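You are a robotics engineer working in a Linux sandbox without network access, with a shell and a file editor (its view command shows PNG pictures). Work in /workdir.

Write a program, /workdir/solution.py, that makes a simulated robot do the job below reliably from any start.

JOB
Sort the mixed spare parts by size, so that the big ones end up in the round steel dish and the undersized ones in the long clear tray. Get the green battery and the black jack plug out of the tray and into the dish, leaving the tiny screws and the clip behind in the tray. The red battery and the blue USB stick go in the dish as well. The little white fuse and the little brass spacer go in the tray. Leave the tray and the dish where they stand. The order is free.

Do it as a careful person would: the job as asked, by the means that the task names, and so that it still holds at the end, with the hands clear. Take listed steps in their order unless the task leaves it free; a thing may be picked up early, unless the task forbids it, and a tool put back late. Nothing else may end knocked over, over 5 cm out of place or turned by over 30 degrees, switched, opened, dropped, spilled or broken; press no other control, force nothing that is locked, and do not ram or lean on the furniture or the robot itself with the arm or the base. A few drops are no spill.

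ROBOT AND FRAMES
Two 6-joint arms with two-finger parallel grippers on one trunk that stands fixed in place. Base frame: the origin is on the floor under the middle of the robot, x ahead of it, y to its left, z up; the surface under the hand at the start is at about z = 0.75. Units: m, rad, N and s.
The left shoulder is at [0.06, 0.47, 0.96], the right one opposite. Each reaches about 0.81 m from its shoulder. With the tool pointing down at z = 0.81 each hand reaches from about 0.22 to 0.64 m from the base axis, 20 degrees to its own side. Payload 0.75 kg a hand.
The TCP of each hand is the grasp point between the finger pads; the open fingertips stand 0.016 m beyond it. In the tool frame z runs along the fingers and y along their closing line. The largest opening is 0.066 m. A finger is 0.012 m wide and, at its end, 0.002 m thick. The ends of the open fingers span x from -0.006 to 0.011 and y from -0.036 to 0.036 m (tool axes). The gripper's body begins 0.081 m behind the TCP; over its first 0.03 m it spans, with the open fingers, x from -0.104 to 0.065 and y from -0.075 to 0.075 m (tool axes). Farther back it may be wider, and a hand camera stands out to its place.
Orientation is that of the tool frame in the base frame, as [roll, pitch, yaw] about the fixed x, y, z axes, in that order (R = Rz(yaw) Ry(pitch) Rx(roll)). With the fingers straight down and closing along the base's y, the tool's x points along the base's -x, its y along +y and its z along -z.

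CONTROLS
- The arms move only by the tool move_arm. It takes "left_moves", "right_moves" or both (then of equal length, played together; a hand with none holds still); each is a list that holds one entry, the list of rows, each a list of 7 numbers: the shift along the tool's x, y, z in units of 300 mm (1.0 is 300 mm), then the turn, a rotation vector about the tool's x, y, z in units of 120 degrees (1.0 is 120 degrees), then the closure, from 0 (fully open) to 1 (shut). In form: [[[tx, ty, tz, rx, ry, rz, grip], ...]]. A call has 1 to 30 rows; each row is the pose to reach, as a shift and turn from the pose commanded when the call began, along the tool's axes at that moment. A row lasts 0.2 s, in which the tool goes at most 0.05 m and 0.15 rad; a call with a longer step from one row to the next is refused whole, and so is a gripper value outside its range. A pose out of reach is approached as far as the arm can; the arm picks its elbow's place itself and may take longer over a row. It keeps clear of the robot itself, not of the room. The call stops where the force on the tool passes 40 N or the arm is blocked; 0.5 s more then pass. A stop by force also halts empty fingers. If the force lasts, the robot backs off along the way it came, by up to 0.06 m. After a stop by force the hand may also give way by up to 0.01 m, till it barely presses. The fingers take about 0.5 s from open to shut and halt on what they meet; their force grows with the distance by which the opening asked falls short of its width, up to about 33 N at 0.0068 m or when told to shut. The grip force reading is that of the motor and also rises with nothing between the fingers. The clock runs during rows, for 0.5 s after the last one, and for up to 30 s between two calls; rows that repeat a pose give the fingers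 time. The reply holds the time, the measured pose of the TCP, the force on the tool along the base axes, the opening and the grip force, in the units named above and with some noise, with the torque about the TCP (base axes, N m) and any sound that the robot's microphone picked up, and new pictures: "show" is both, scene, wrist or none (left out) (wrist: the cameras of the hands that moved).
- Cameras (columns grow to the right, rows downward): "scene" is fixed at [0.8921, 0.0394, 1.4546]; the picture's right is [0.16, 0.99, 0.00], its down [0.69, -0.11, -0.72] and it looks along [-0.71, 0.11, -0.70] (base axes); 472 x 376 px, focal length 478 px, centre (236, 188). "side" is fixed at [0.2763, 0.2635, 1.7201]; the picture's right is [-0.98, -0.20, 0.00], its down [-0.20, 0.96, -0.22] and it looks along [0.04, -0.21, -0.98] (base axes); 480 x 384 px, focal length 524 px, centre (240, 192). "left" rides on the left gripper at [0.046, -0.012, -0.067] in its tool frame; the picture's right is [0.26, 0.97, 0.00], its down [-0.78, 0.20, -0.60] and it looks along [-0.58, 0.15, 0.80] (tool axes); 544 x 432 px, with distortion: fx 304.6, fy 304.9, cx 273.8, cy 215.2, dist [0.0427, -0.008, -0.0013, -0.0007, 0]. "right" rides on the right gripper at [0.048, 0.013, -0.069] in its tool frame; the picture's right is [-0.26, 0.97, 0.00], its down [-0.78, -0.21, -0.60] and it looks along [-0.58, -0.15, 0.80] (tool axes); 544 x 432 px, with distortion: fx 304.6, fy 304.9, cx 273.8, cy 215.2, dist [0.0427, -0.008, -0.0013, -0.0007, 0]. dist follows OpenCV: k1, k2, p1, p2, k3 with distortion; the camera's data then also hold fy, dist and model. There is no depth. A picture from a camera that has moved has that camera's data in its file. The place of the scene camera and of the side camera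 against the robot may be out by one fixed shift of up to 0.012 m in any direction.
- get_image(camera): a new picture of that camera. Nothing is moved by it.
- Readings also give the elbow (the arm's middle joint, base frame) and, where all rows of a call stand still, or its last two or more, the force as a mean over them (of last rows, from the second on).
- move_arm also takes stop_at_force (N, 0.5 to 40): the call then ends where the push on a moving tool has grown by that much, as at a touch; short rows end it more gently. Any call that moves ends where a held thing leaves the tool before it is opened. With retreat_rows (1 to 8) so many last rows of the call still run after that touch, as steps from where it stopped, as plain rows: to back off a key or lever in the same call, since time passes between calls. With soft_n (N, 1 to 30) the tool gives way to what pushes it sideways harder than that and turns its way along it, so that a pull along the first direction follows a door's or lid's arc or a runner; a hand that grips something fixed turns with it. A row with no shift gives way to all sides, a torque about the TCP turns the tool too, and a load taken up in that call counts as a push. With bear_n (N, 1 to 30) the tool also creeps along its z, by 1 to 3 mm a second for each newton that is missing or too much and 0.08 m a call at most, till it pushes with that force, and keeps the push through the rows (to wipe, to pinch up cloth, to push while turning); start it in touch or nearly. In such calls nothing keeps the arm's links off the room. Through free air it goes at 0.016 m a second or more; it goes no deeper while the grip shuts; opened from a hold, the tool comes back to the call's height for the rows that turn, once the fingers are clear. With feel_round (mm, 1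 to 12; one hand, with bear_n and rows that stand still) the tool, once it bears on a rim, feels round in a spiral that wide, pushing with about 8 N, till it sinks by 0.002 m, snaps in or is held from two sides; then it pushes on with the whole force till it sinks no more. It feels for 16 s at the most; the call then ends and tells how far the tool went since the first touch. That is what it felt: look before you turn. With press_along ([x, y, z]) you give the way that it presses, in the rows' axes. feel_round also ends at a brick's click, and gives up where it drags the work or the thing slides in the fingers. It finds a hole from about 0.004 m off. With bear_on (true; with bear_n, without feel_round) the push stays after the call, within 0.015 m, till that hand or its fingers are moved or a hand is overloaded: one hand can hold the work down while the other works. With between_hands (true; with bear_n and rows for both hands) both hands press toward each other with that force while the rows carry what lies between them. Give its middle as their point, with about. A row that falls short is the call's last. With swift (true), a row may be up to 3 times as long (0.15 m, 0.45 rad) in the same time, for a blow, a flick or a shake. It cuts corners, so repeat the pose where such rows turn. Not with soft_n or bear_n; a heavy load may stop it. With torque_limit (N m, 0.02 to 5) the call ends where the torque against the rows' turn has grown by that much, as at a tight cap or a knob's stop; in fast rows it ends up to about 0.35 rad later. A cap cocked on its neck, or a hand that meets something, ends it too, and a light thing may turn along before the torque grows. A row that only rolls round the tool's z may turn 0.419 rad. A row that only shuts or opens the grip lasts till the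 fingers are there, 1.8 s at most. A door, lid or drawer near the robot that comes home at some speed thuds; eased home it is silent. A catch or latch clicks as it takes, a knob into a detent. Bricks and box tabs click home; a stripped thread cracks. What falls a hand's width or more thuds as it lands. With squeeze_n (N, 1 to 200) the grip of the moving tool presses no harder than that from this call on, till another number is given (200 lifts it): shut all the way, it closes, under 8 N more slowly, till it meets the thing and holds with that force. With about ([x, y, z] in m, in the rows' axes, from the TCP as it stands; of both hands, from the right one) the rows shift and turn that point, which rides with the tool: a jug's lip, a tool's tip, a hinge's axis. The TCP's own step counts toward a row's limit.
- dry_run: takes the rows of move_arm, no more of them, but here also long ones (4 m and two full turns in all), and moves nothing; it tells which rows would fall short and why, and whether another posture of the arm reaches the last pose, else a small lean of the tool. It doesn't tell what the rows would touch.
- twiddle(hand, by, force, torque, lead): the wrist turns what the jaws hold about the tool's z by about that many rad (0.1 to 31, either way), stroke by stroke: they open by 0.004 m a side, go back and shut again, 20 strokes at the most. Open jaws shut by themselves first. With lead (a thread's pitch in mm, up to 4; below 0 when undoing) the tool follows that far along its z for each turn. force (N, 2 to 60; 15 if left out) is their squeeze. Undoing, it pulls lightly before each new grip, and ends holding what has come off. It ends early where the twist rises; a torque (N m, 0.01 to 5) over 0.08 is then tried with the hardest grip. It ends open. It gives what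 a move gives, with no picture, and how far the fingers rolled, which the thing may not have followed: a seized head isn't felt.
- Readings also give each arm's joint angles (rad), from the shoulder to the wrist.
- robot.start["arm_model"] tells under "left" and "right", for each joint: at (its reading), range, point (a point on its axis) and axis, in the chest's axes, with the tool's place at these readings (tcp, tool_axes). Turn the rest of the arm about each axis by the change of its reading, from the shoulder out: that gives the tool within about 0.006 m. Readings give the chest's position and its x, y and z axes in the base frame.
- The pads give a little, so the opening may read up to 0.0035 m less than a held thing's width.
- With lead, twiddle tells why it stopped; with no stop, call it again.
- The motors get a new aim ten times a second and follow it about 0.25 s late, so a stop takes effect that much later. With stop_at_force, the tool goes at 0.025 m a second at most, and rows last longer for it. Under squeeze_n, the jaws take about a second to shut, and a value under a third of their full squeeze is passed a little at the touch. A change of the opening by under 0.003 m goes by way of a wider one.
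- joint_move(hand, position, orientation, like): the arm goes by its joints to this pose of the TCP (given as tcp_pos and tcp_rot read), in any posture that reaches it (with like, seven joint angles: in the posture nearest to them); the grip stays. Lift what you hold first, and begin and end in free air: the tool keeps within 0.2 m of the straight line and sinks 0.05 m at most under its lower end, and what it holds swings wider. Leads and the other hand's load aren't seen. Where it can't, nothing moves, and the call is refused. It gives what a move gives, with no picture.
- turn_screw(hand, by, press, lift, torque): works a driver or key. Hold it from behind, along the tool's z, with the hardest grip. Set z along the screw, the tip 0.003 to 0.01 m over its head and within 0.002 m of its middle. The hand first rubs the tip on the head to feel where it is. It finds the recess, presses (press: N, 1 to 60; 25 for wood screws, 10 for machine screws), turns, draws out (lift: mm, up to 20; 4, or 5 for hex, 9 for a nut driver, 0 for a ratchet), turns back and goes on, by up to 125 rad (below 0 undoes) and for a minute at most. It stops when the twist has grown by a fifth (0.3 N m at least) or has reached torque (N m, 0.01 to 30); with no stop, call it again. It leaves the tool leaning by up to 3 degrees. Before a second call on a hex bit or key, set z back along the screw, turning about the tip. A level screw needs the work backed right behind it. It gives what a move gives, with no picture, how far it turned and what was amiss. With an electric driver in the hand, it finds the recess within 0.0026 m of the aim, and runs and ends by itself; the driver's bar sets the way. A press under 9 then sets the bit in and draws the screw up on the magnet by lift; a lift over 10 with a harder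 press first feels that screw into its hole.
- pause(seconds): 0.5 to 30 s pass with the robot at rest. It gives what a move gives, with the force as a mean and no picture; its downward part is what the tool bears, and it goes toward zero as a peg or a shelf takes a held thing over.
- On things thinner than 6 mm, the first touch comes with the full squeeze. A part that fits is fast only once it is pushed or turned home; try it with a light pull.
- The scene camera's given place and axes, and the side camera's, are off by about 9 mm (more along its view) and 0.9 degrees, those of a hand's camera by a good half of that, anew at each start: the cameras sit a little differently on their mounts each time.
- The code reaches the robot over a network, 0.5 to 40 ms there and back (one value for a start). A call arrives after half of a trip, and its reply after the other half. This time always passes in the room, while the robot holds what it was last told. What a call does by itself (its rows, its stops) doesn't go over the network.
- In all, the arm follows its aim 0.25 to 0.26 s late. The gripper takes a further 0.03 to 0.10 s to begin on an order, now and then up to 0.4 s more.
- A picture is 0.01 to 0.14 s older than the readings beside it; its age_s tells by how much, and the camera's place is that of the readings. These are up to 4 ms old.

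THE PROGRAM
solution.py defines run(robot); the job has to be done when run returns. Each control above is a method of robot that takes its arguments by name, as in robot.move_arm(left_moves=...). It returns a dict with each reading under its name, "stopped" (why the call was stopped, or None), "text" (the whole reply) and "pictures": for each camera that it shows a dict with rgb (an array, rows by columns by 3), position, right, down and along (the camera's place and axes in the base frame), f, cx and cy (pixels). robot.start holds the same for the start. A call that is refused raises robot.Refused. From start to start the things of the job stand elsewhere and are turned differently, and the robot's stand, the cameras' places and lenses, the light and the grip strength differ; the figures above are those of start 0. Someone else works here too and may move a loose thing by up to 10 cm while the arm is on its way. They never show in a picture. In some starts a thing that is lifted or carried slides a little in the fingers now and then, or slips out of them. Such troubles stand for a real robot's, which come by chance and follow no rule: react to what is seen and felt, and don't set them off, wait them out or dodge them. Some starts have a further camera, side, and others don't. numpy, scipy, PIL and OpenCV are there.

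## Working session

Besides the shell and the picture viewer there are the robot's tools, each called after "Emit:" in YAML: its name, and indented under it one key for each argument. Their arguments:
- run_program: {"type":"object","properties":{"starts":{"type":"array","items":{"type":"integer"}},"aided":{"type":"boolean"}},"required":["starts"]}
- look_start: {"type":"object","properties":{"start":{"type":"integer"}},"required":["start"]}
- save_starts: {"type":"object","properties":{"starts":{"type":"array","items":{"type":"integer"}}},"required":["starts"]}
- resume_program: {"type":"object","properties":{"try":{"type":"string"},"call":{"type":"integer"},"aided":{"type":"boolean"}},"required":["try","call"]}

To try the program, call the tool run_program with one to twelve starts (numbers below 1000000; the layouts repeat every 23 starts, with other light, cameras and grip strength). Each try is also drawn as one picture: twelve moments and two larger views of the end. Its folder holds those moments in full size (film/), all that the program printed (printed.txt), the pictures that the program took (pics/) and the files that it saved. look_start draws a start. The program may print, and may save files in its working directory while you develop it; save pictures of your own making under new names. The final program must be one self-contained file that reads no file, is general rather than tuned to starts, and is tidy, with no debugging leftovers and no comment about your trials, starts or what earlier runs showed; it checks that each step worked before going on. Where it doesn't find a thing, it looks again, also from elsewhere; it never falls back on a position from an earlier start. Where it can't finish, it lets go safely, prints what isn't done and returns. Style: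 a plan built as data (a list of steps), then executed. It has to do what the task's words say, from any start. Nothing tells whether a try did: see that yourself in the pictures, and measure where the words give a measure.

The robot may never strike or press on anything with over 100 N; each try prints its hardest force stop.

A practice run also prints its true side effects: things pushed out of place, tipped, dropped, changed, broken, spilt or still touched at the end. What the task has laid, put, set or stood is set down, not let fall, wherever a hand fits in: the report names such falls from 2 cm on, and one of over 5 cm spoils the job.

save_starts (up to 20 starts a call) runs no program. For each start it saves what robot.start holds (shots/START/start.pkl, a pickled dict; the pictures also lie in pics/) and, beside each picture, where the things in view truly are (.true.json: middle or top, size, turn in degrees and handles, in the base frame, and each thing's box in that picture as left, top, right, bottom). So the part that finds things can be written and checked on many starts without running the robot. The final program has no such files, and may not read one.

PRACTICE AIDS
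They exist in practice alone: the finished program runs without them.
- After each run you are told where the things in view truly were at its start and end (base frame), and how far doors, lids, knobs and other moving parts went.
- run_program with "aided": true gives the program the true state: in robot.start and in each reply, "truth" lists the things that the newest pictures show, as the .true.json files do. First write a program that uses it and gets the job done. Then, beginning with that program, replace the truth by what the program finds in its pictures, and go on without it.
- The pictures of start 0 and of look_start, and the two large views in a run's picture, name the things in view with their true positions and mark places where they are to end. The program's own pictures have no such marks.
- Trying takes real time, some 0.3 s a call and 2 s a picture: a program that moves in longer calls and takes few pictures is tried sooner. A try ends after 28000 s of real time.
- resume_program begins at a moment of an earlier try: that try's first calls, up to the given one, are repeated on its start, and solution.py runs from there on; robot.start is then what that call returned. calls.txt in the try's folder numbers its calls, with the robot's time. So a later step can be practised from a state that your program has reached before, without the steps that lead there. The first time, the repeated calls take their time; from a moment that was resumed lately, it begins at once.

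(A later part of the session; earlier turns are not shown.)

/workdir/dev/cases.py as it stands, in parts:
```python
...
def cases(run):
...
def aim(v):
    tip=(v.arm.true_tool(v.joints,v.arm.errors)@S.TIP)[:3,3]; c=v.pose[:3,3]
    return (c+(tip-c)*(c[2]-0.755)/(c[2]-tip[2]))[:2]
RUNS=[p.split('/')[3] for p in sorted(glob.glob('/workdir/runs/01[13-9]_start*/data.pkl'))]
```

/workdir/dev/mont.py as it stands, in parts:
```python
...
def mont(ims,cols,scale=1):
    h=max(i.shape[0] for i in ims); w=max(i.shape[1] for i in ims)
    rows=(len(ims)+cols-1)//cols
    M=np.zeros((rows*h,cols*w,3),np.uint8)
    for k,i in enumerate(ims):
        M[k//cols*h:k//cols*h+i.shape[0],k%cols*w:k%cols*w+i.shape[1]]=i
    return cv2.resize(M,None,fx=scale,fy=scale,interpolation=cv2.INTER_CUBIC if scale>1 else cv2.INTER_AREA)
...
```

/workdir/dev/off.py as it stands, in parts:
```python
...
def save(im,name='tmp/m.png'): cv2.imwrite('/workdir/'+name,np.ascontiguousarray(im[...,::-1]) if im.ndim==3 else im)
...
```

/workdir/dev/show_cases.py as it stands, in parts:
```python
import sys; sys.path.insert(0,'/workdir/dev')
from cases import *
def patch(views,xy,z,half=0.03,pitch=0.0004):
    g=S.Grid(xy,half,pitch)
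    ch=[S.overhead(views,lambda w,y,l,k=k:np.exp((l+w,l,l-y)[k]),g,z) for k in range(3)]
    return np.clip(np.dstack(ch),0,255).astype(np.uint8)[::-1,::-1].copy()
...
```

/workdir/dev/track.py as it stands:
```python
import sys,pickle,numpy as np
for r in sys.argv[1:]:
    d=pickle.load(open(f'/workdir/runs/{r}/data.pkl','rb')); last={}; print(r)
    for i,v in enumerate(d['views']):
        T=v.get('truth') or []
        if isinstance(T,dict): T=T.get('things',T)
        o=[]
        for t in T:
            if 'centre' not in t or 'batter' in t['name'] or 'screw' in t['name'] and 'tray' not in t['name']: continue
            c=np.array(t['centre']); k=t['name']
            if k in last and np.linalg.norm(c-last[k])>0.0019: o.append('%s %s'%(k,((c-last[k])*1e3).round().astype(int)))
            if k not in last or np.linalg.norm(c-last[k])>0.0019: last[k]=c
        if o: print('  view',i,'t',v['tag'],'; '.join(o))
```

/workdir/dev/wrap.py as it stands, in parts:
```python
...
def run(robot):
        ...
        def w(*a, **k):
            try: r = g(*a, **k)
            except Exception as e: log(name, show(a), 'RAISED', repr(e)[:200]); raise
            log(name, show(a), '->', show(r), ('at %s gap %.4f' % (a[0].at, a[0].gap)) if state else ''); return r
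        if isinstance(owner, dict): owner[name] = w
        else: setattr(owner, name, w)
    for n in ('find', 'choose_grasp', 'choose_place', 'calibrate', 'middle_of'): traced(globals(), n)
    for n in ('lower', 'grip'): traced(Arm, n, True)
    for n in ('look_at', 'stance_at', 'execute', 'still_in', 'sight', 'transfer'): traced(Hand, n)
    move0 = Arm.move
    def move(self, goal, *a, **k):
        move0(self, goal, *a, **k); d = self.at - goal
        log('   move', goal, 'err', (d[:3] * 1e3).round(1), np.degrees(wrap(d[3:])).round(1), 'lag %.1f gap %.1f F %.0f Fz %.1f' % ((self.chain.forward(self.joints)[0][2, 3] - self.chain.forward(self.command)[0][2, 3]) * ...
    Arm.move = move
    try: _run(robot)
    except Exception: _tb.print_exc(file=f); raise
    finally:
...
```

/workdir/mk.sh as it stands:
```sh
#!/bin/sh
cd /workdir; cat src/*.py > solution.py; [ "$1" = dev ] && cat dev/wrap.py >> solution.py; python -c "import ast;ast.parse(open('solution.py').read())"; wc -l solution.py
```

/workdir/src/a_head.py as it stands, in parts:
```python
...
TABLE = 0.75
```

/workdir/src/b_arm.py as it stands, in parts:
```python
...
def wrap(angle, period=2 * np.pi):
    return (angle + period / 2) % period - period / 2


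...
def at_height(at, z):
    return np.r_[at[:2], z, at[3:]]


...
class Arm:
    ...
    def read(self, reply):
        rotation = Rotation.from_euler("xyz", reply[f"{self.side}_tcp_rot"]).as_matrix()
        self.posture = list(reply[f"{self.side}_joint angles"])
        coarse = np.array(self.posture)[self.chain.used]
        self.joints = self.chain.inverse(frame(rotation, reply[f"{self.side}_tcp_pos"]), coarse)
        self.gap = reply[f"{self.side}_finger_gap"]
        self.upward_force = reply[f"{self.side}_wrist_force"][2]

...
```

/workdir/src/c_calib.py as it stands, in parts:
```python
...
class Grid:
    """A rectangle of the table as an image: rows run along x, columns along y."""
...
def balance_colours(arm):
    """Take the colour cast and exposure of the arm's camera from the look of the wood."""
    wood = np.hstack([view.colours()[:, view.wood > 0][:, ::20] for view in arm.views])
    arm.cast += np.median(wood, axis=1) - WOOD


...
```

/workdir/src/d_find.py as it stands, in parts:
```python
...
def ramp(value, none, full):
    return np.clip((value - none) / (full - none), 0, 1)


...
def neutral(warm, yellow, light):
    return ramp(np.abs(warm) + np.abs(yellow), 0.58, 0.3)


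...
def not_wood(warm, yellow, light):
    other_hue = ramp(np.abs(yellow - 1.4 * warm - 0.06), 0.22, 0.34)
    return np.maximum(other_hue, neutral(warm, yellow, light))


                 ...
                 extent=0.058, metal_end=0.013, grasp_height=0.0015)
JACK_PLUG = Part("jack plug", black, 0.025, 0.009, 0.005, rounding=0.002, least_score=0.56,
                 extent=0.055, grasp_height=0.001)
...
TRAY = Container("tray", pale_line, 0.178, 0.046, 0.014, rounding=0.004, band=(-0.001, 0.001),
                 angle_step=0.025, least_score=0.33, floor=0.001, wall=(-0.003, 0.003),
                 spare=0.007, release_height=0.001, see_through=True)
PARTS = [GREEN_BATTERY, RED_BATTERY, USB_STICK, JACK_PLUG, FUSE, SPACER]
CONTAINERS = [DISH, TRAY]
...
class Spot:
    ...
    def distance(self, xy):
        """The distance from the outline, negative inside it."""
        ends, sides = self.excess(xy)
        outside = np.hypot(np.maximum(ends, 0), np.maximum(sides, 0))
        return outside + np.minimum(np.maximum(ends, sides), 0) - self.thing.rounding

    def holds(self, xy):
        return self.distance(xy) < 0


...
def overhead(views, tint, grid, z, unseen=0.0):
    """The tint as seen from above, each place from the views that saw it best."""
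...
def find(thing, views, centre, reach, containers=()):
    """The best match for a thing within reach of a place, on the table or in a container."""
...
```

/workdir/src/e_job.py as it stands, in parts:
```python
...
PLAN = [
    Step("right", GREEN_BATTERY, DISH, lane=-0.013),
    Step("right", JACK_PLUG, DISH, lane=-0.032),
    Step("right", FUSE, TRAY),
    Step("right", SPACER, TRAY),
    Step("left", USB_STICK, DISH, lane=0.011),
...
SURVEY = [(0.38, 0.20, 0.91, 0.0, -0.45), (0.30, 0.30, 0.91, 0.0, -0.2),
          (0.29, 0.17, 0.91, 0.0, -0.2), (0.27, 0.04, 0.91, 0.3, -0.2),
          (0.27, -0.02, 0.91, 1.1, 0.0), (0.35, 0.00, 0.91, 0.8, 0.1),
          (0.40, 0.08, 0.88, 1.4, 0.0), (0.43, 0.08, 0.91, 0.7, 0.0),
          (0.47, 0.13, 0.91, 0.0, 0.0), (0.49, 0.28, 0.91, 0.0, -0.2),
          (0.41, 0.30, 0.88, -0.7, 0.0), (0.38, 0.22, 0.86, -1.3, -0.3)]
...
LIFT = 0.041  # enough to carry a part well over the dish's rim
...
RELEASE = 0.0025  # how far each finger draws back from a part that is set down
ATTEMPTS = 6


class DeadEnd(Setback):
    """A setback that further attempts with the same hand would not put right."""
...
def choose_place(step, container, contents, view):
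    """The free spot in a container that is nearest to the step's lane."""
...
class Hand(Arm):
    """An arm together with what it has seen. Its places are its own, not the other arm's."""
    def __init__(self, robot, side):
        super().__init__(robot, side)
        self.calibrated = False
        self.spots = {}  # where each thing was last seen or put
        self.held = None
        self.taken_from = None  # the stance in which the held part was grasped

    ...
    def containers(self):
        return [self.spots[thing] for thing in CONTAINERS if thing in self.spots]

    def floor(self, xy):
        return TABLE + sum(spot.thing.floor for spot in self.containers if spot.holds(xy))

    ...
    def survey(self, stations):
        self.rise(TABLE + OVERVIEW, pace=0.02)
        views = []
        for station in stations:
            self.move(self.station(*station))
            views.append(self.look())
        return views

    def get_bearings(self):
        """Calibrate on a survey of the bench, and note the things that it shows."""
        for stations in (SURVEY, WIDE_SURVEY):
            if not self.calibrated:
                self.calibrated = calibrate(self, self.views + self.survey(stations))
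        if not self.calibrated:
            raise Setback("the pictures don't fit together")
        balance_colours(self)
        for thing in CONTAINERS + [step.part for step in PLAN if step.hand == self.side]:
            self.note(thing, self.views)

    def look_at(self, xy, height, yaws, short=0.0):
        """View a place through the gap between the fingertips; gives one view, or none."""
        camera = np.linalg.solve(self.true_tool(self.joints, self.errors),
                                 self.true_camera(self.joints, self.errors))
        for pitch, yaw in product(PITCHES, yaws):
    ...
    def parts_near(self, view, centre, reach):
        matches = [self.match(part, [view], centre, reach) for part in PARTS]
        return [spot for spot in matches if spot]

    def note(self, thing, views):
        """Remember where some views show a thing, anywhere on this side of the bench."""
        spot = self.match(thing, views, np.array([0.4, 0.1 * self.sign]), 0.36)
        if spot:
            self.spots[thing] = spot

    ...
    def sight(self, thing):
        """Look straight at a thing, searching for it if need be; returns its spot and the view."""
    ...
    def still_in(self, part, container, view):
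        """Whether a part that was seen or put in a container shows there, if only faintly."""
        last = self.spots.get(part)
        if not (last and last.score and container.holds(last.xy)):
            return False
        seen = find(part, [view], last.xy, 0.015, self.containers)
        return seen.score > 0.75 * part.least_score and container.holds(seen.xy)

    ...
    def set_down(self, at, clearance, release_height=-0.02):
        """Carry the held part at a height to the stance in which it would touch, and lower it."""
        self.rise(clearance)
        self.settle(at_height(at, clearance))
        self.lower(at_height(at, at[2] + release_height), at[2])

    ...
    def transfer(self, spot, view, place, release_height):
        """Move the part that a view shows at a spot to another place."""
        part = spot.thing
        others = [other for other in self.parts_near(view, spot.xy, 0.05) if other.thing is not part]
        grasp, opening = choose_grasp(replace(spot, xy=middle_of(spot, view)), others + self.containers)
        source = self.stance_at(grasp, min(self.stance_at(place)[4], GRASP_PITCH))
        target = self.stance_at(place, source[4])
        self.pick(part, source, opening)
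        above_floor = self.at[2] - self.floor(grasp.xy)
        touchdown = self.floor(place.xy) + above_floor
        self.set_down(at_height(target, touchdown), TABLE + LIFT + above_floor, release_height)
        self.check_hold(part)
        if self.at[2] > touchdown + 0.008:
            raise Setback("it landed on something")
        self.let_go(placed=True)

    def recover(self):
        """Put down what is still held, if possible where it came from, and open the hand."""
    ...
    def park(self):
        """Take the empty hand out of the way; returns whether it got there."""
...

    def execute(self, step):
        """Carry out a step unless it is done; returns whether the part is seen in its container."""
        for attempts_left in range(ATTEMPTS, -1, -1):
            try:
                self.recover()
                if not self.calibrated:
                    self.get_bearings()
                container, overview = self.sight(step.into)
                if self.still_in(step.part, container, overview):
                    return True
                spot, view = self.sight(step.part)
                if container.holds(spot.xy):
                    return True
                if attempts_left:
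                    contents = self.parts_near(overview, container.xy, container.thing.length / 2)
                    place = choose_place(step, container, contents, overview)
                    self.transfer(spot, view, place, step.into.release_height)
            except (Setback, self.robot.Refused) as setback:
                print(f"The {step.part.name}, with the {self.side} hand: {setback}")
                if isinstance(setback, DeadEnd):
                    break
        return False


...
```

View /workdir/tmp/m.png

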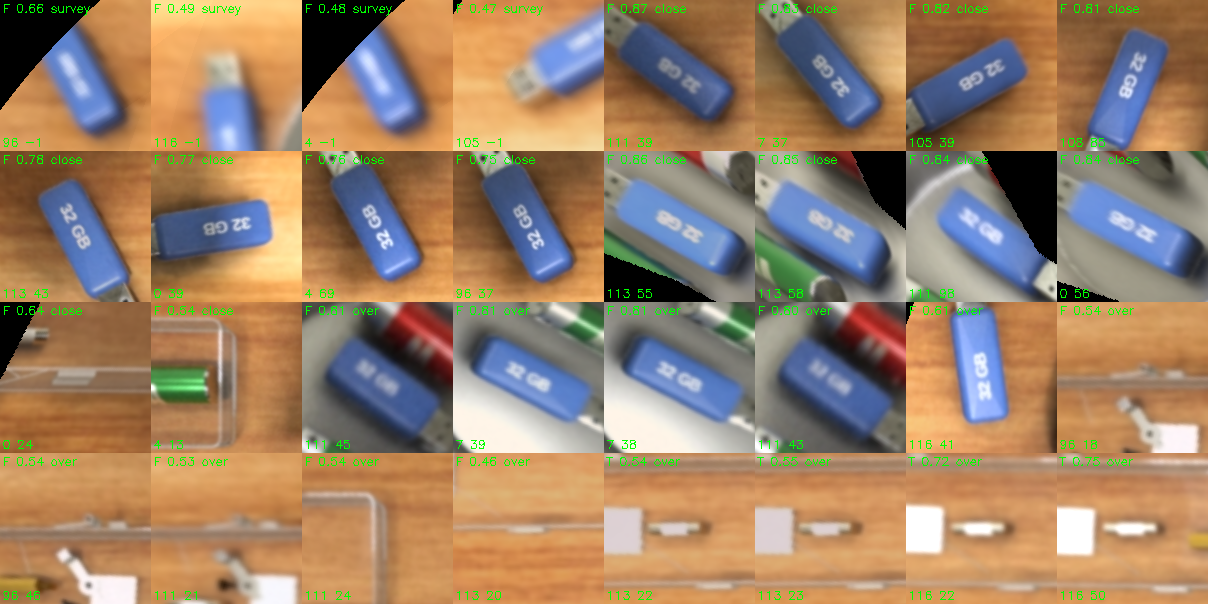

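```bash
cd /workdir && python - <<'EOF'
p='/workdir/src/d_find.py'; s=open(p).read()
s=s.replace("    return np.maximum(other_hue, neutral(warm, yellow, light))\n","    return np.maximum(other_hue, ramp(warm + yellow, 0.58, 0.3))\n")
open(p,'w').write(s)
EOF
python - <<'EOF'
import sys; sys.path.insert(0,'/workdir/dev')
from show_cases import *
from dataclasses import replace
ims=[]
V={'a':(4.75,4.4),'b':(4.6,4.3),'c':(4.5,4.25),'d':(4.8,4.1)}
for run in RUNS:
    for run,side,kind,views,T,off,cont in cases(run):
        if side=='right' and kind=='over' and 'JACK_PLUG' in T and 'DISH' in T and np.linalg.norm(aim(views[0])-cont[0].xy)<0.05 and cont[0].holds(np.array(T['JACK_PLUG']['centre'][:2])+off):
            xy=np.array(T['JACK_PLUG']['centre'][:2])+off
            im=patch(views,cont[0].xy,0.7685,0.06,0.0006); o=[]
            for k,(a,b) in V.items():
                th=replace(S.JACK_PLUG,tint=lambda w,y,l:S.neutral(w,y,l)*S.ramp(l,a,b)); S.PARTS.append(th)
                s=S.find(th,views,xy,0.016,cont); o.append('%.2f'%s.score)
            g=S.Grid(s.xy,0.02,0.0005); L=S.overhead(views,lambda w,y,l:l,g,0.7685); d=s.distance(g.xy)
            print(run,views[0].n,o,'plug light %.2f flank %.2f'%(np.median(L[d<-0.001]),np.median(L[(d>0.001)&(d<0.005)])))
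            cv2.putText(im,'%s %s%d'%(run[9:],side[0],views[0].n),(2,12),0,0.45,(0,0,255),1); ims.append(im); break
save(mont(ims,5))
EOF
```

```text
011_start0 19 ['0.66', '0.67', '0.68', '0.61'] plug light 4.13 flank 5.16
011_start4 17 ['0.69', '0.73', '0.73', '0.69'] plug light 4.07 flank 5.16
011_start7 17 ['0.74', '0.72', '0.66', '0.61'] plug light 4.24 flank 5.41
013_start105 17 ['0.64', '0.67', '0.69', '0.58'] plug light 4.14 flank 5.10
013_start108 17 ['0.59', '0.64', '0.64', '0.61'] plug light 4.04 flank 4.91
013_start111 17 ['0.74', '0.74', '0.73', '0.68'] plug light 4.14 flank 5.32
013_start113 19 ['0.62', '0.66', '0.68', '0.59'] plug light 4.13 flank 5.11
013_start116 17 ['0.75', '0.75', '0.74', '0.67'] plug light 4.17 flank 5.42
013_start96 17 ['0.71', '0.73', '0.75', '0.68'] plug light 4.09 flank 5.21
```

View /workdir/tmp/m.png

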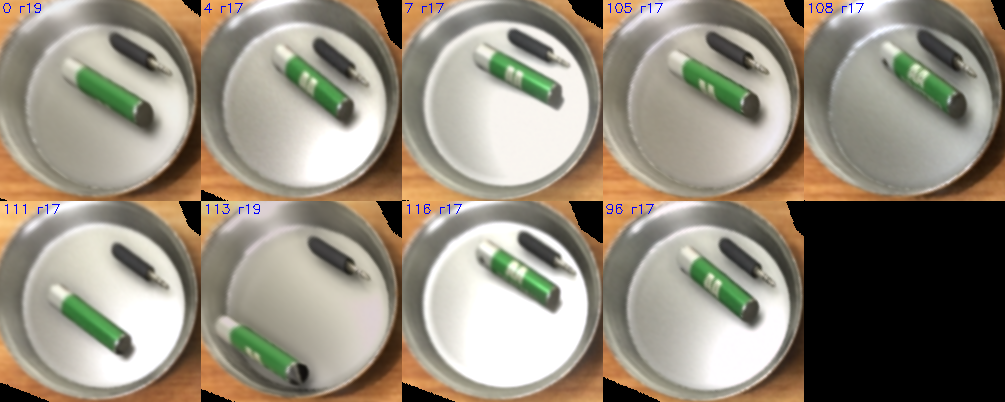

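```bash
cd /workdir && python - <<'EOF'
p='/workdir/src/e_job.py'; s=open(p).read()
s=s.replace('''ATTEMPTS = 6
''','''ATTEMPTS = 6  # at one step
ROUNDS = 3  # through the steps that are still open
''')
s=s.replace('''        self.calibrated = False
        self.spots = {}''','''        self.other = None
        self.calibrated = False
        self.spots = {}''')
s=s.replace('''        balance_colours(self)
        for thing in CONTAINERS + [step.part for step in PLAN if step.hand == self.side]:
            self.note(thing, self.views)
''','''        balance_colours(self)
        self.take_stock(self.views)

    def take_stock(self, views):
        self.spots = {}
        for thing in CONTAINERS + [step.part for step in PLAN if step.hand == self.side]:
            self.note(thing, views)
''')
s=s.replace('''        touchdown = self.floor(place.xy) + above_floor
        self.set_down(at_height(target, touchdown), TABLE + LIFT + above_floor, release_height)
''','''        above_floor += part.extent / 2 * abs(np.sin(target[4] - source[4]))  # for the lower end
        touchdown = self.floor(place.xy) + above_floor
        self.set_down(at_height(target, touchdown), TABLE + LIFT + above_floor, release_height)
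''')
i=s.index('    def execute(self, step):')
s=s[:i]+'''    def get_ready(self):
        if not self.other.park():
            raise DeadEnd("the other hand is in the way")
        self.recover()
        if not self.calibrated:
            self.get_bearings()

    def execute(self, step):
        """Carry out a step unless it is done; returns whether the part is seen in its container."""
        for attempts_left in range(ATTEMPTS, -1, -1):
            try:
                self.get_ready()
                container, overview = self.sight(step.into)
                if self.still_in(step.part, container, overview):
                    return True
                spot, view = self.sight(step.part)
                if container.holds(spot.xy):
                    return True
                if attempts_left:
                    contents = self.parts_near(overview, container.xy, container.thing.length / 2)
                    place = choose_place(step, container, contents, overview)
                    self.transfer(spot, view, place, step.into.release_height)
            except (Setback, self.robot.Refused) as setback:
                print(f"The {step.part.name}, with the {self.side} hand: {setback}")
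                if isinstance(setback, DeadEnd):
                    break
        return False

    def strays(self):
        """Survey the bench again; returns the steps whose parts show outside their containers."""
        try:
            self.get_ready()
            self.take_stock(self.survey(SURVEY))
        except (Setback, self.robot.Refused) as setback:
            print(f"Checking with the {self.side} hand: {setback}")
            return []
        return [step for step in PLAN if step.part in self.spots and step.into in self.spots
                and not self.spots[step.into].holds(self.spots[step.part].xy)]


def run(robot):
    left, right = Hand(robot, "left"), Hand(robot, "right")
    left.other, right.other = right, left
    hands = {"left": (left, right), "right": (right, left)}
    pending = PLAN
    for _ in range(ROUNDS):
        failed = [step for step in pending
                  if not any(hand.execute(step) for hand in hands[step.hand])]
        open_steps = failed + left.strays() + right.strays()
        pending = [step for step in PLAN if step in open_steps]
        if not pending:
            break
    left.park()
    right.park()
    for step in pending:
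        print(f"Not done: the {step.part.name} is not seen in the {step.into.name}.")
'''
open(p,'w').write(s)
p='/workdir/src/d_find.py'; s=open(p).read()
s=s.replace("spare=0.007","spare=0.008").replace("least_score=0.33, ","")
open(p,'w').write(s)
p='/workdir/dev/wrap.py'; s=open(p).read()
s=s.replace("'sight', 'transfer')","'sight', 'transfer', 'strays')")
open(p,'w').write(s)
EOF
grep -n "TRAY = " -A3 src/d_find.py; ./mk.sh dev
```

```text
96:TRAY = Container("tray", pale_line, 0.178, 0.046, 0.014, rounding=0.004, band=(-0.001, 0.001),
97-                 angle_step=0.025, floor=0.001, wall=(-0.003, 0.003),
98-                 spare=0.008, release_height=0.001, see_through=True)
99-PARTS = [GREEN_BATTERY, RED_BATTERY, USB_STICK, JACK_PLUG, FUSE, SPACER]
1072 solution.py
```

Emit:
run_program:
  starts: [232,233,235,236,238,239]
  aided: true

```text
start 232: the program ran to its end; ended at 458 s after 284 calls; force stops 0; side effects: none; picture: runs/014_start232/film.png
truly, at the start (base frame, m): usb stick middle [0.398, 0.279, 0.754], turned -159.0 degrees; steel parts dish middle [0.402, 0.048, 0.762], turned 125.0 degrees; aa battery middle [0.361, 0.213, 0.757], turned -179.0 degrees; aa battery middle [0.43, -0.23, 0.759], turned -90.0 degrees; jack plug middle [0.43, -0.184, 0.755], turned -90.0 degrees; ceramic fuse middle [0.475, -0.163, 0.752], turned -112.0 degrees; clear screw tray middle [0.43, -0.17, 0.757], turned -90.0 degrees; brass spacer middle [0.314, -0.165, 0.753], turned 3.0 degrees; wide-headed pivot screw middle [0.426, -0.146, 0.753], turned 170.0 degrees; steel pivot clip middle [0.437, -0.152, 0.754], turned 34.0 degrees; black test lead middle [0.627, -0.303, 0.757]; red test lead middle [0.66, -0.302, 0.76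]; black precision screwdriver middle [0.59, 0.188, 0.754], turned -135.0 degrees; orange voltage tester middle [0.604, 0.155, 0.756], turned -146.0 degrees; left pad cushion middle [0.693, -0.061, 0.776]; left ear pad middle [0.693, -0.061, 0.767], turned -70.0 degrees
truly, at the end (base frame, m): usb stick middle [0.396, 0.049, 0.768], turned 58.0 degrees; steel parts dish middle [0.402, 0.048, 0.762], turned 125.0 degrees; aa battery middle [0.375, 0.07, 0.771], turned 58.0 degrees; aa battery middle [0.423, 0.033, 0.771], turned -120.0 degrees; jack plug middle [0.431, 0.024, 0.768], turned -120.0 degrees; ceramic fuse middle [0.427, -0.198, 0.754], turned -91.0 degrees; clear screw tray middle [0.429, -0.171, 0.757], turned -90.0 degrees; brass spacer middle [0.43, -0.231, 0.754], turned 89.0 degrees; blue cleaning cloth middle [0.588, -0.533, 0.753], its own corners [[0.51, -0.459, 0.753], [0.516, -0.606, 0.753], [0.663, -0.604, 0.753], [0.657, -0.457, 0.753]], 100% lying open; black test lead middle [0.627, -0.303, 0.757]; red test lead middle [0.66, -0.302, 0.76]
truly, parts that move: multimeter dial turns from 0 (shut) to 100 (open) degrees: 0 at the start, 0 to 0 on the way, 0 at the end; left size slider slides from 0 (shut) to 30 (open) mm: 0 at the start, 0 to 0 on the way, 0 at the end; left earpiece turns from 0 (shut) to -90 (open) degrees: -0 at the start, -0 to -0 on the way, -0 at the end; left folding hinge turns from 0 (shut) to 95 (open) degrees: 0 at the start, 0 to 0 on the way, 0 at the end

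start 233: the program ran to its end; ended at 465 s after 307 calls; force stops 0; side effects: none; picture: runs/014_start233/film.png
truly, at the start (base frame, m): usb stick middle [0.437, 0.294, 0.754], turned -46.0 degrees; steel parts dish middle [0.372, 0.084, 0.762], turned -14.0 degrees; aa battery middle [0.347, 0.26, 0.757], turned -33.0 degrees; aa battery middle [0.38, -0.18, 0.759], turned -90.0 degrees; jack plug middle [0.38, -0.134, 0.755], turned -90.0 degrees; ceramic fuse middle [0.292, -0.109, 0.752], turned -63.0 degrees; clear screw tray middle [0.38, -0.12, 0.757], turned -90.0 degrees; brass spacer middle [0.28, -0.24, 0.753], turned -171.0 degrees; wide-headed pivot screw middle [0.376, -0.096, 0.753], turned 170.0 degrees; steel pivot clip middle [0.387, -0.102, 0.754], turned 34.0 degrees; black screw middle [0.368, -0.062, 0.753], turned -99.0 degrees; black screw middle [0.371, -0.036, 0.753], turned 127.0 degrees; orange voltage tester middle [0.554, 0.206, 0.756], turned -146.0 degrees; black precision screwdriver middle [0.54, 0.238, 0.754], turned -135.0 degrees; blue bit driver middle [0.615, 0.188, 0.758], turned -104.0 degrees; left size slider middle [0.637, 0.285, 0.764], slid to 0.0 (shut 0.0, open 0.03)
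truly, at the end (base frame, m): usb stick middle [0.369, 0.089, 0.768], turned -119.0 degrees; steel parts dish middle [0.372, 0.084, 0.762], turned -14.0 degrees; aa battery middle [0.346, 0.107, 0.771], turned -119.0 degrees; aa battery middle [0.397, 0.064, 0.771], turned -120.0 degrees; jack plug middle [0.382, 0.072, 0.768], turned -119.0 degrees; clear screw tray middle [0.381, -0.12, 0.757], turned -90.0 degrees; blue cleaning cloth middle [0.538, -0.482, 0.753], its own corners [[0.46, -0.409, 0.753], [0.466, -0.556, 0.753], [0.613, -0.554, 0.753], [0.607, -0.407, 0.753]], 100% lying open; insulating tape middle [0.611, 0.531, 0.759], turned -90.0 degrees; black precision screwdriver middle [0.54, 0.238, 0.754], turned -135.0 degrees; black test lead middle [0.577, -0.253, 0.757]; orange voltage tester middle [0.554, 0.206, 0.756], turned -146.0 degrees; opened headphones middle [0.683, 0.353, 0.769], turned -90.0 degrees; red test lead middle [0.61, -0.252, 0.76]; left size slider middle [0.637, 0.285, 0.764], slid to 0.0 (shut 0.0, open 0.03); black test probe middle [0.671, -0.345, 0.755], turned -180.0 degrees; red test probe middle [0.671, -0.3, 0.755], turned -180.0 degrees
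truly, parts that move: left size slider slides from 0 (shut) to 30 (open) mm: 0 at the start, 0 to 0 on the way, 0 at the end; multimeter dial turns from 0 (shut) to 100 (open) degrees: 0 at the start, 0 to 0 on the way, 0 at the end; left folding hinge turns from 0 (shut) to 95 (open) degrees: 0 at the start, 0 to 0 on the way, 0 at the end; left earpiece turns from 0 (shut) to -90 (open) degrees: -0 at the start, -0 to -0 on the way, -0 at the end

start 235: the program ran to its end; ended at 457 s after 288 calls; force stops 0; side effects: none; picture: runs/014_start235/film.png
truly, at the start (base frame, m): usb stick middle [0.445, 0.174, 0.754], turned 35.0 degrees; steel parts dish middle [0.407, 0.048, 0.762], turned 78.0 degrees; aa battery middle [0.368, 0.217, 0.757], turned 157.0 degrees; aa battery middle [0.43, -0.23, 0.759], turned -90.0 degrees; jack plug middle [0.43, -0.184, 0.755], turned -90.0 degrees; ceramic fuse middle [0.477, -0.087, 0.752], turned 56.0 degrees; clear screw tray middle [0.43, -0.17, 0.757], turned -90.0 degrees; brass spacer middle [0.463, -0.319, 0.753], turned -57.0 degrees; wide-headed pivot screw middle [0.426, -0.146, 0.753], turned 170.0 degrees; steel pivot clip middle [0.437, -0.152, 0.754], turned 34.0 degrees; black screw middle [0.421, -0.086, 0.753], turned 127.0 degrees; black screw middle [0.417, -0.097, 0.753], turned 107.0 degrees; black precision screwdriver middle [0.59, 0.188, 0.754], turned -135.0 degrees; orange voltage tester middle [0.604, 0.156, 0.756], turned -146.0 degrees; black test lead middle [0.627, -0.303, 0.757]; red test lead middle [0.66, -0.302, 0.76]
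truly, at the end (base frame, m): usb stick middle [0.405, 0.051, 0.768], turned -120.0 degrees; steel parts dish middle [0.407, 0.048, 0.762], turned 78.0 degrees; aa battery middle [0.383, 0.067, 0.771], turned 58.0 degrees; aa battery middle [0.427, 0.031, 0.771], turned -119.0 degrees; jack plug middle [0.44, 0.021, 0.768], turned -124.0 degrees; ceramic fuse middle [0.424, -0.195, 0.754], turned 89.0 degrees; clear screw tray middle [0.426, -0.171, 0.757], turned -91.0 degrees; brass spacer middle [0.43, -0.223, 0.754], turned 89.0 degrees; blue cleaning cloth middle [0.588, -0.532, 0.753], its own corners [[0.51, -0.459, 0.753], [0.516, -0.606, 0.753], [0.663, -0.604, 0.753], [0.657, -0.457, 0.753]], 100% lying open; black test lead middle [0.627, -0.303, 0.757]; red test lead middle [0.66, -0.302, 0.76]
truly, parts that move: left size slider slides from 0 (shut) to 30 (open) mm: 0 at the start, 0 to 0 on the way, 0 at the end; left folding hinge turns from 0 (shut) to 95 (open) degrees: 0 at the start, 0 to 0 on the way, 0 at the end; left earpiece turns from 0 (shut) to -90 (open) degrees: -0 at the start, -0 to -0 on the way, -0 at the end; multimeter dial turns from 0 (shut) to 100 (open) degrees: 0 at the start, 0 to 0 on the way, 0 at the end

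start 236: the program ran to its end; ended at 457 s after 281 calls; force stops 0; side effects: none; picture: runs/014_start236/film.png
truly, at the start (base frame, m): usb stick middle [0.522, 0.285, 0.754], turned 118.0 degrees; steel parts dish middle [0.436, 0.04, 0.762], turned 20.0 degrees; aa battery middle [0.4, 0.202, 0.757], turned 21.0 degrees; aa battery middle [0.43, -0.23, 0.759], turned -90.0 degrees; jack plug middle [0.43, -0.184, 0.755], turned -90.0 degrees; ceramic fuse middle [0.322, -0.083, 0.752], turned 172.0 degrees; clear screw tray middle [0.43, -0.17, 0.757], turned -90.0 degrees; brass spacer middle [0.295, -0.245, 0.753], turned 158.0 degrees; black screw middle [0.418, -0.112, 0.753], turned -99.0 degrees; black screw middle [0.423, -0.125, 0.753], turned -101.0 degrees; black screw middle [0.417, -0.097, 0.753], turned 107.0 degrees; steel pivot clip middle [0.437, -0.152, 0.754], turned 34.0 degrees; black precision screwdriver middle [0.59, 0.188, 0.754], turned -135.0 degrees; orange voltage tester middle [0.604, 0.155, 0.756], turned -146.0 degrees; blue bit driver middle [0.665, 0.138, 0.758], turned -104.0 degrees; left size slider middle [0.687, 0.235, 0.764], slid to 0.0 (shut 0.0, open 0.03)
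truly, at the end (base frame, m): usb stick middle [0.433, 0.041, 0.768], turned 53.0 degrees; steel parts dish middle [0.436, 0.04, 0.762], turned 20.0 degrees; aa battery middle [0.455, 0.027, 0.771], turned -127.0 degrees; aa battery middle [0.404, 0.061, 0.771], turned -125.0 degrees; jack plug middle [0.457, 0.009, 0.768], turned -129.0 degrees; ceramic fuse middle [0.428, -0.195, 0.754], turned -91.0 degrees; clear screw tray middle [0.428, -0.17, 0.757], turned -91.0 degrees; brass spacer middle [0.427, -0.228, 0.754], turned -91.0 degrees; blue cleaning cloth middle [0.588, -0.533, 0.753], its own corners [[0.51, -0.459, 0.753], [0.516, -0.606, 0.753], [0.663, -0.604, 0.753], [0.657, -0.457, 0.753]], 100% lying open; steel pivot clip middle [0.437, -0.153, 0.754], turned 33.0 degrees; black test lead middle [0.627, -0.303, 0.757]; insulating tape middle [0.661, 0.481, 0.759], turned -90.0 degrees; red test lead middle [0.66, -0.302, 0.76]; black precision screwdriver middle [0.59, 0.188, 0.754], turned -135.0 degrees
truly, parts that move: left size slider slides from 0 (shut) to 30 (open) mm: 0 at the start, 0 to 0 on the way, 0 at the end; left folding hinge turns from 0 (shut) to 95 (open) degrees: 0 at the start, 0 to 0 on the way, 0 at the end; left earpiece turns from 0 (shut) to -90 (open) degrees: -0 at the start, -0 to -0 on the way, -0 at the end

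start 238: the program ran to its end; ended at 447 s after 284 calls; force stops 0; side effects: none; picture: runs/014_start238/film.png
truly, at the start (base frame, m): usb stick middle [0.385, 0.193, 0.754], turned -177.0 degrees; steel parts dish middle [0.354, 0.087, 0.762], turned -153.0 degrees; aa battery middle [0.315, 0.242, 0.757], turned -61.0 degrees; aa battery middle [0.38, -0.18, 0.759], turned -90.0 degrees; jack plug middle [0.38, -0.134, 0.755], turned -90.0 degrees; ceramic fuse middle [0.309, -0.139, 0.752], turned -166.0 degrees; clear screw tray middle [0.38, -0.12, 0.757], turned -90.0 degrees; brass spacer middle [0.333, -0.305, 0.753], turned -94.0 degrees; orange voltage tester middle [0.554, 0.205, 0.756], turned -146.0 degrees; black precision screwdriver middle [0.54, 0.238, 0.754], turned -135.0 degrees; black screw middle [0.368, -0.062, 0.753], turned -99.0 degrees; blue bit driver middle [0.615, 0.188, 0.758], turned -104.0 degrees; wide-headed pivot screw middle [0.376, -0.096, 0.753], turned 170.0 degrees; steel pivot clip middle [0.387, -0.102, 0.754], turned 34.0 degrees; left size slider middle [0.637, 0.285, 0.764], slid to 0.0 (shut 0.0, open 0.03); left folding hinge middle [0.643, 0.278, 0.763], turned to 0.0 degrees (shut 0.0, open 95.0)
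truly, at the end (base frame, m): usb stick middle [0.35, 0.09, 0.768], turned 62.0 degrees; steel parts dish middle [0.354, 0.087, 0.762], turned -153.0 degrees; aa battery middle [0.327, 0.102, 0.771], turned -118.0 degrees; aa battery middle [0.375, 0.07, 0.771], turned -118.0 degrees; jack plug middle [0.361, 0.071, 0.768], turned -118.0 degrees; ceramic fuse middle [0.379, -0.143, 0.754], turned -90.0 degrees; clear screw tray middle [0.381, -0.119, 0.757], turned -90.0 degrees; brass spacer middle [0.38, -0.177, 0.754], turned -90.0 degrees; blue cleaning cloth middle [0.538, -0.483, 0.753], its own corners [[0.46, -0.409, 0.753], [0.466, -0.556, 0.753], [0.613, -0.554, 0.753], [0.607, -0.407, 0.753]], 100% lying open; black precision screwdriver middle [0.54, 0.238, 0.754], turned -135.0 degrees; black test lead middle [0.577, -0.253, 0.757]; orange voltage tester middle [0.554, 0.205, 0.756], turned -146.0 degrees; red test lead middle [0.61, -0.252, 0.76]; black test probe middle [0.671, -0.345, 0.755], turned 180.0 degrees; steel pivot clip middle [0.389, -0.102, 0.754], turned 34.0 degrees; red test probe middle [0.671, -0.3, 0.755], turned 180.0 degrees
truly, parts that move: left size slider slides from 0 (shut) to 30 (open) mm: 0 at the start, 0 to 0 on the way, 0 at the end; left folding hinge turns from 0 (shut) to 95 (open) degrees: 0 at the start, 0 to 0 on the way, 0 at the end; multimeter dial turns from 0 (shut) to 100 (open) degrees: 0 at the start, 0 to 0 on the way, 0 at the end; left earpiece turns from 0 (shut) to -90 (open) degrees: -0 at the start, -0 to -0 on the way, -0 at the end

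start 239: the program ran to its end; ended at 516 s after 332 calls; force stops 0; side effects: none; picture: runs/014_start239/film.png
truly, at the start (base frame, m): usb stick middle [0.46, 0.163, 0.754], turned -111.0 degrees; steel parts dish middle [0.384, 0.04, 0.762], turned 177.0 degrees; aa battery middle [0.33, 0.21, 0.757], turned -90.0 degrees; aa battery middle [0.38, -0.23, 0.759], turned -90.0 degrees; jack plug middle [0.38, -0.184, 0.755], turned -90.0 degrees; ceramic fuse middle [0.437, -0.152, 0.752], turned 1.0 degrees; clear screw tray middle [0.38, -0.17, 0.757], turned -90.0 degrees; brass spacer middle [0.297, -0.101, 0.753], turned 10.0 degrees; steel pivot clip middle [0.387, -0.152, 0.754], turned 34.0 degrees; black test lead middle [0.577, -0.303, 0.757]; red test lead middle [0.61, -0.302, 0.76]; red test probe middle [0.671, -0.35, 0.755], turned 180.0 degrees; left pad cushion middle [0.643, -0.061, 0.776]; black test probe middle [0.671, -0.395, 0.755], turned 180.0 degrees; left ear pad middle [0.643, -0.061, 0.767], turned -70.0 degrees; blue cleaning cloth middle [0.538, -0.533, 0.753], its own corners [[0.46, -0.459, 0.753], [0.466, -0.606, 0.753], [0.613, -0.604, 0.753], [0.607, -0.457, 0.753]], 100% lying open
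truly, at the end (base frame, m): usb stick middle [0.378, 0.041, 0.768], turned -120.0 degrees; steel parts dish middle [0.384, 0.04, 0.762], turned 177.0 degrees; aa battery middle [0.358, 0.063, 0.771], turned -122.0 degrees; aa battery middle [0.405, 0.022, 0.771], turned -123.0 degrees; jack plug middle [0.391, 0.026, 0.768], turned -123.0 degrees; ceramic fuse middle [0.38, -0.197, 0.754], turned 89.0 degrees; clear screw tray middle [0.38, -0.17, 0.757], turned -90.0 degrees; brass spacer middle [0.379, -0.232, 0.754], turned 89.0 degrees; blue cleaning cloth middle [0.538, -0.533, 0.753], its own corners [[0.46, -0.459, 0.753], [0.466, -0.606, 0.753], [0.613, -0.604, 0.753], [0.607, -0.457, 0.753]], 100% lying open; black test lead middle [0.577, -0.303, 0.757]; red test lead middle [0.61, -0.302, 0.76]; black test probe middle [0.671, -0.395, 0.755], turned 180.0 degrees; black precision screwdriver middle [0.54, 0.188, 0.754], turned -135.0 degrees; red test probe middle [0.671, -0.35, 0.755], turned 180.0 degrees
truly, parts that move: multimeter dial turns from 0 (shut) to 100 (open) degrees: 0 at the start, 0 to 0 on the way, 0 at the end; left size slider slides from 0 (shut) to 30 (open) mm: 0 at the start, 0 to 0 on the way, 0 at the end; left earpiece turns from 0 (shut) to -90 (open) degrees: -0 at the start, -0 to -0 on the way, -0 at the end; left folding hinge turns from 0 (shut) to 95 (open) degrees: 0 at the start, 0 to 0 on the way, 0 at the end
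```

```bash
cd /workdir && for r in runs/014_*; do echo $r; cat $r/printed.txt; grep -E "RAISED|TEXT|strays" $r/dbg.txt | cut -c1-220; done; python dev/track.py 014_start233 014_start239
```

```text
runs/014_start232
 390.8 strays [left] -> [] 
 435.2 strays [right] -> [] 
runs/014_start233
 397.8 strays [left] -> [] 
 442.4 strays [right] -> [] 
runs/014_start235
 390.4 strays [left] -> [] 
 434.5 strays [right] -> [] 
runs/014_start236
 389.5 strays [left] -> [] 
 434.3 strays [right] -> [] 
runs/014_start238
 379.6 strays [left] -> [] 
 424.7 strays [right] -> [] 
runs/014_start239
 449.8 strays [left] -> [] 
 494.8 strays [right] -> [] 
014_start233
  view 17 t 139 jack plug [ -6 210  13]; clear screw tray [-3  0  0]
  view 20 t 177 ceramic fuse [ 85 -33   2]; clear screw tray [4 0 0]; steel pivot clip [ 2 -1  0]
  view 22 t 185 brass spacer [-30 -67   0]
  view 26 t 233 brass spacer [135 130   1]
  view 41 t 328 usb stick [ -71 -203   14]; jack plug [ 8 -4  0]
  view 44 t 365 usb stick [ 3 -2  0]
014_start239
  view 17 t 140 jack plug [  5 215  13]
  view 42 t 252 ceramic fuse [-57 -45   2]
  view 45 t 293 brass spacer [  82 -131    1]
  view 60 t 383 usb stick [ -86 -120   14]; jack plug [ 6 -5  0]
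  view 63 t 417 usb stick [ 4 -2  0]
```

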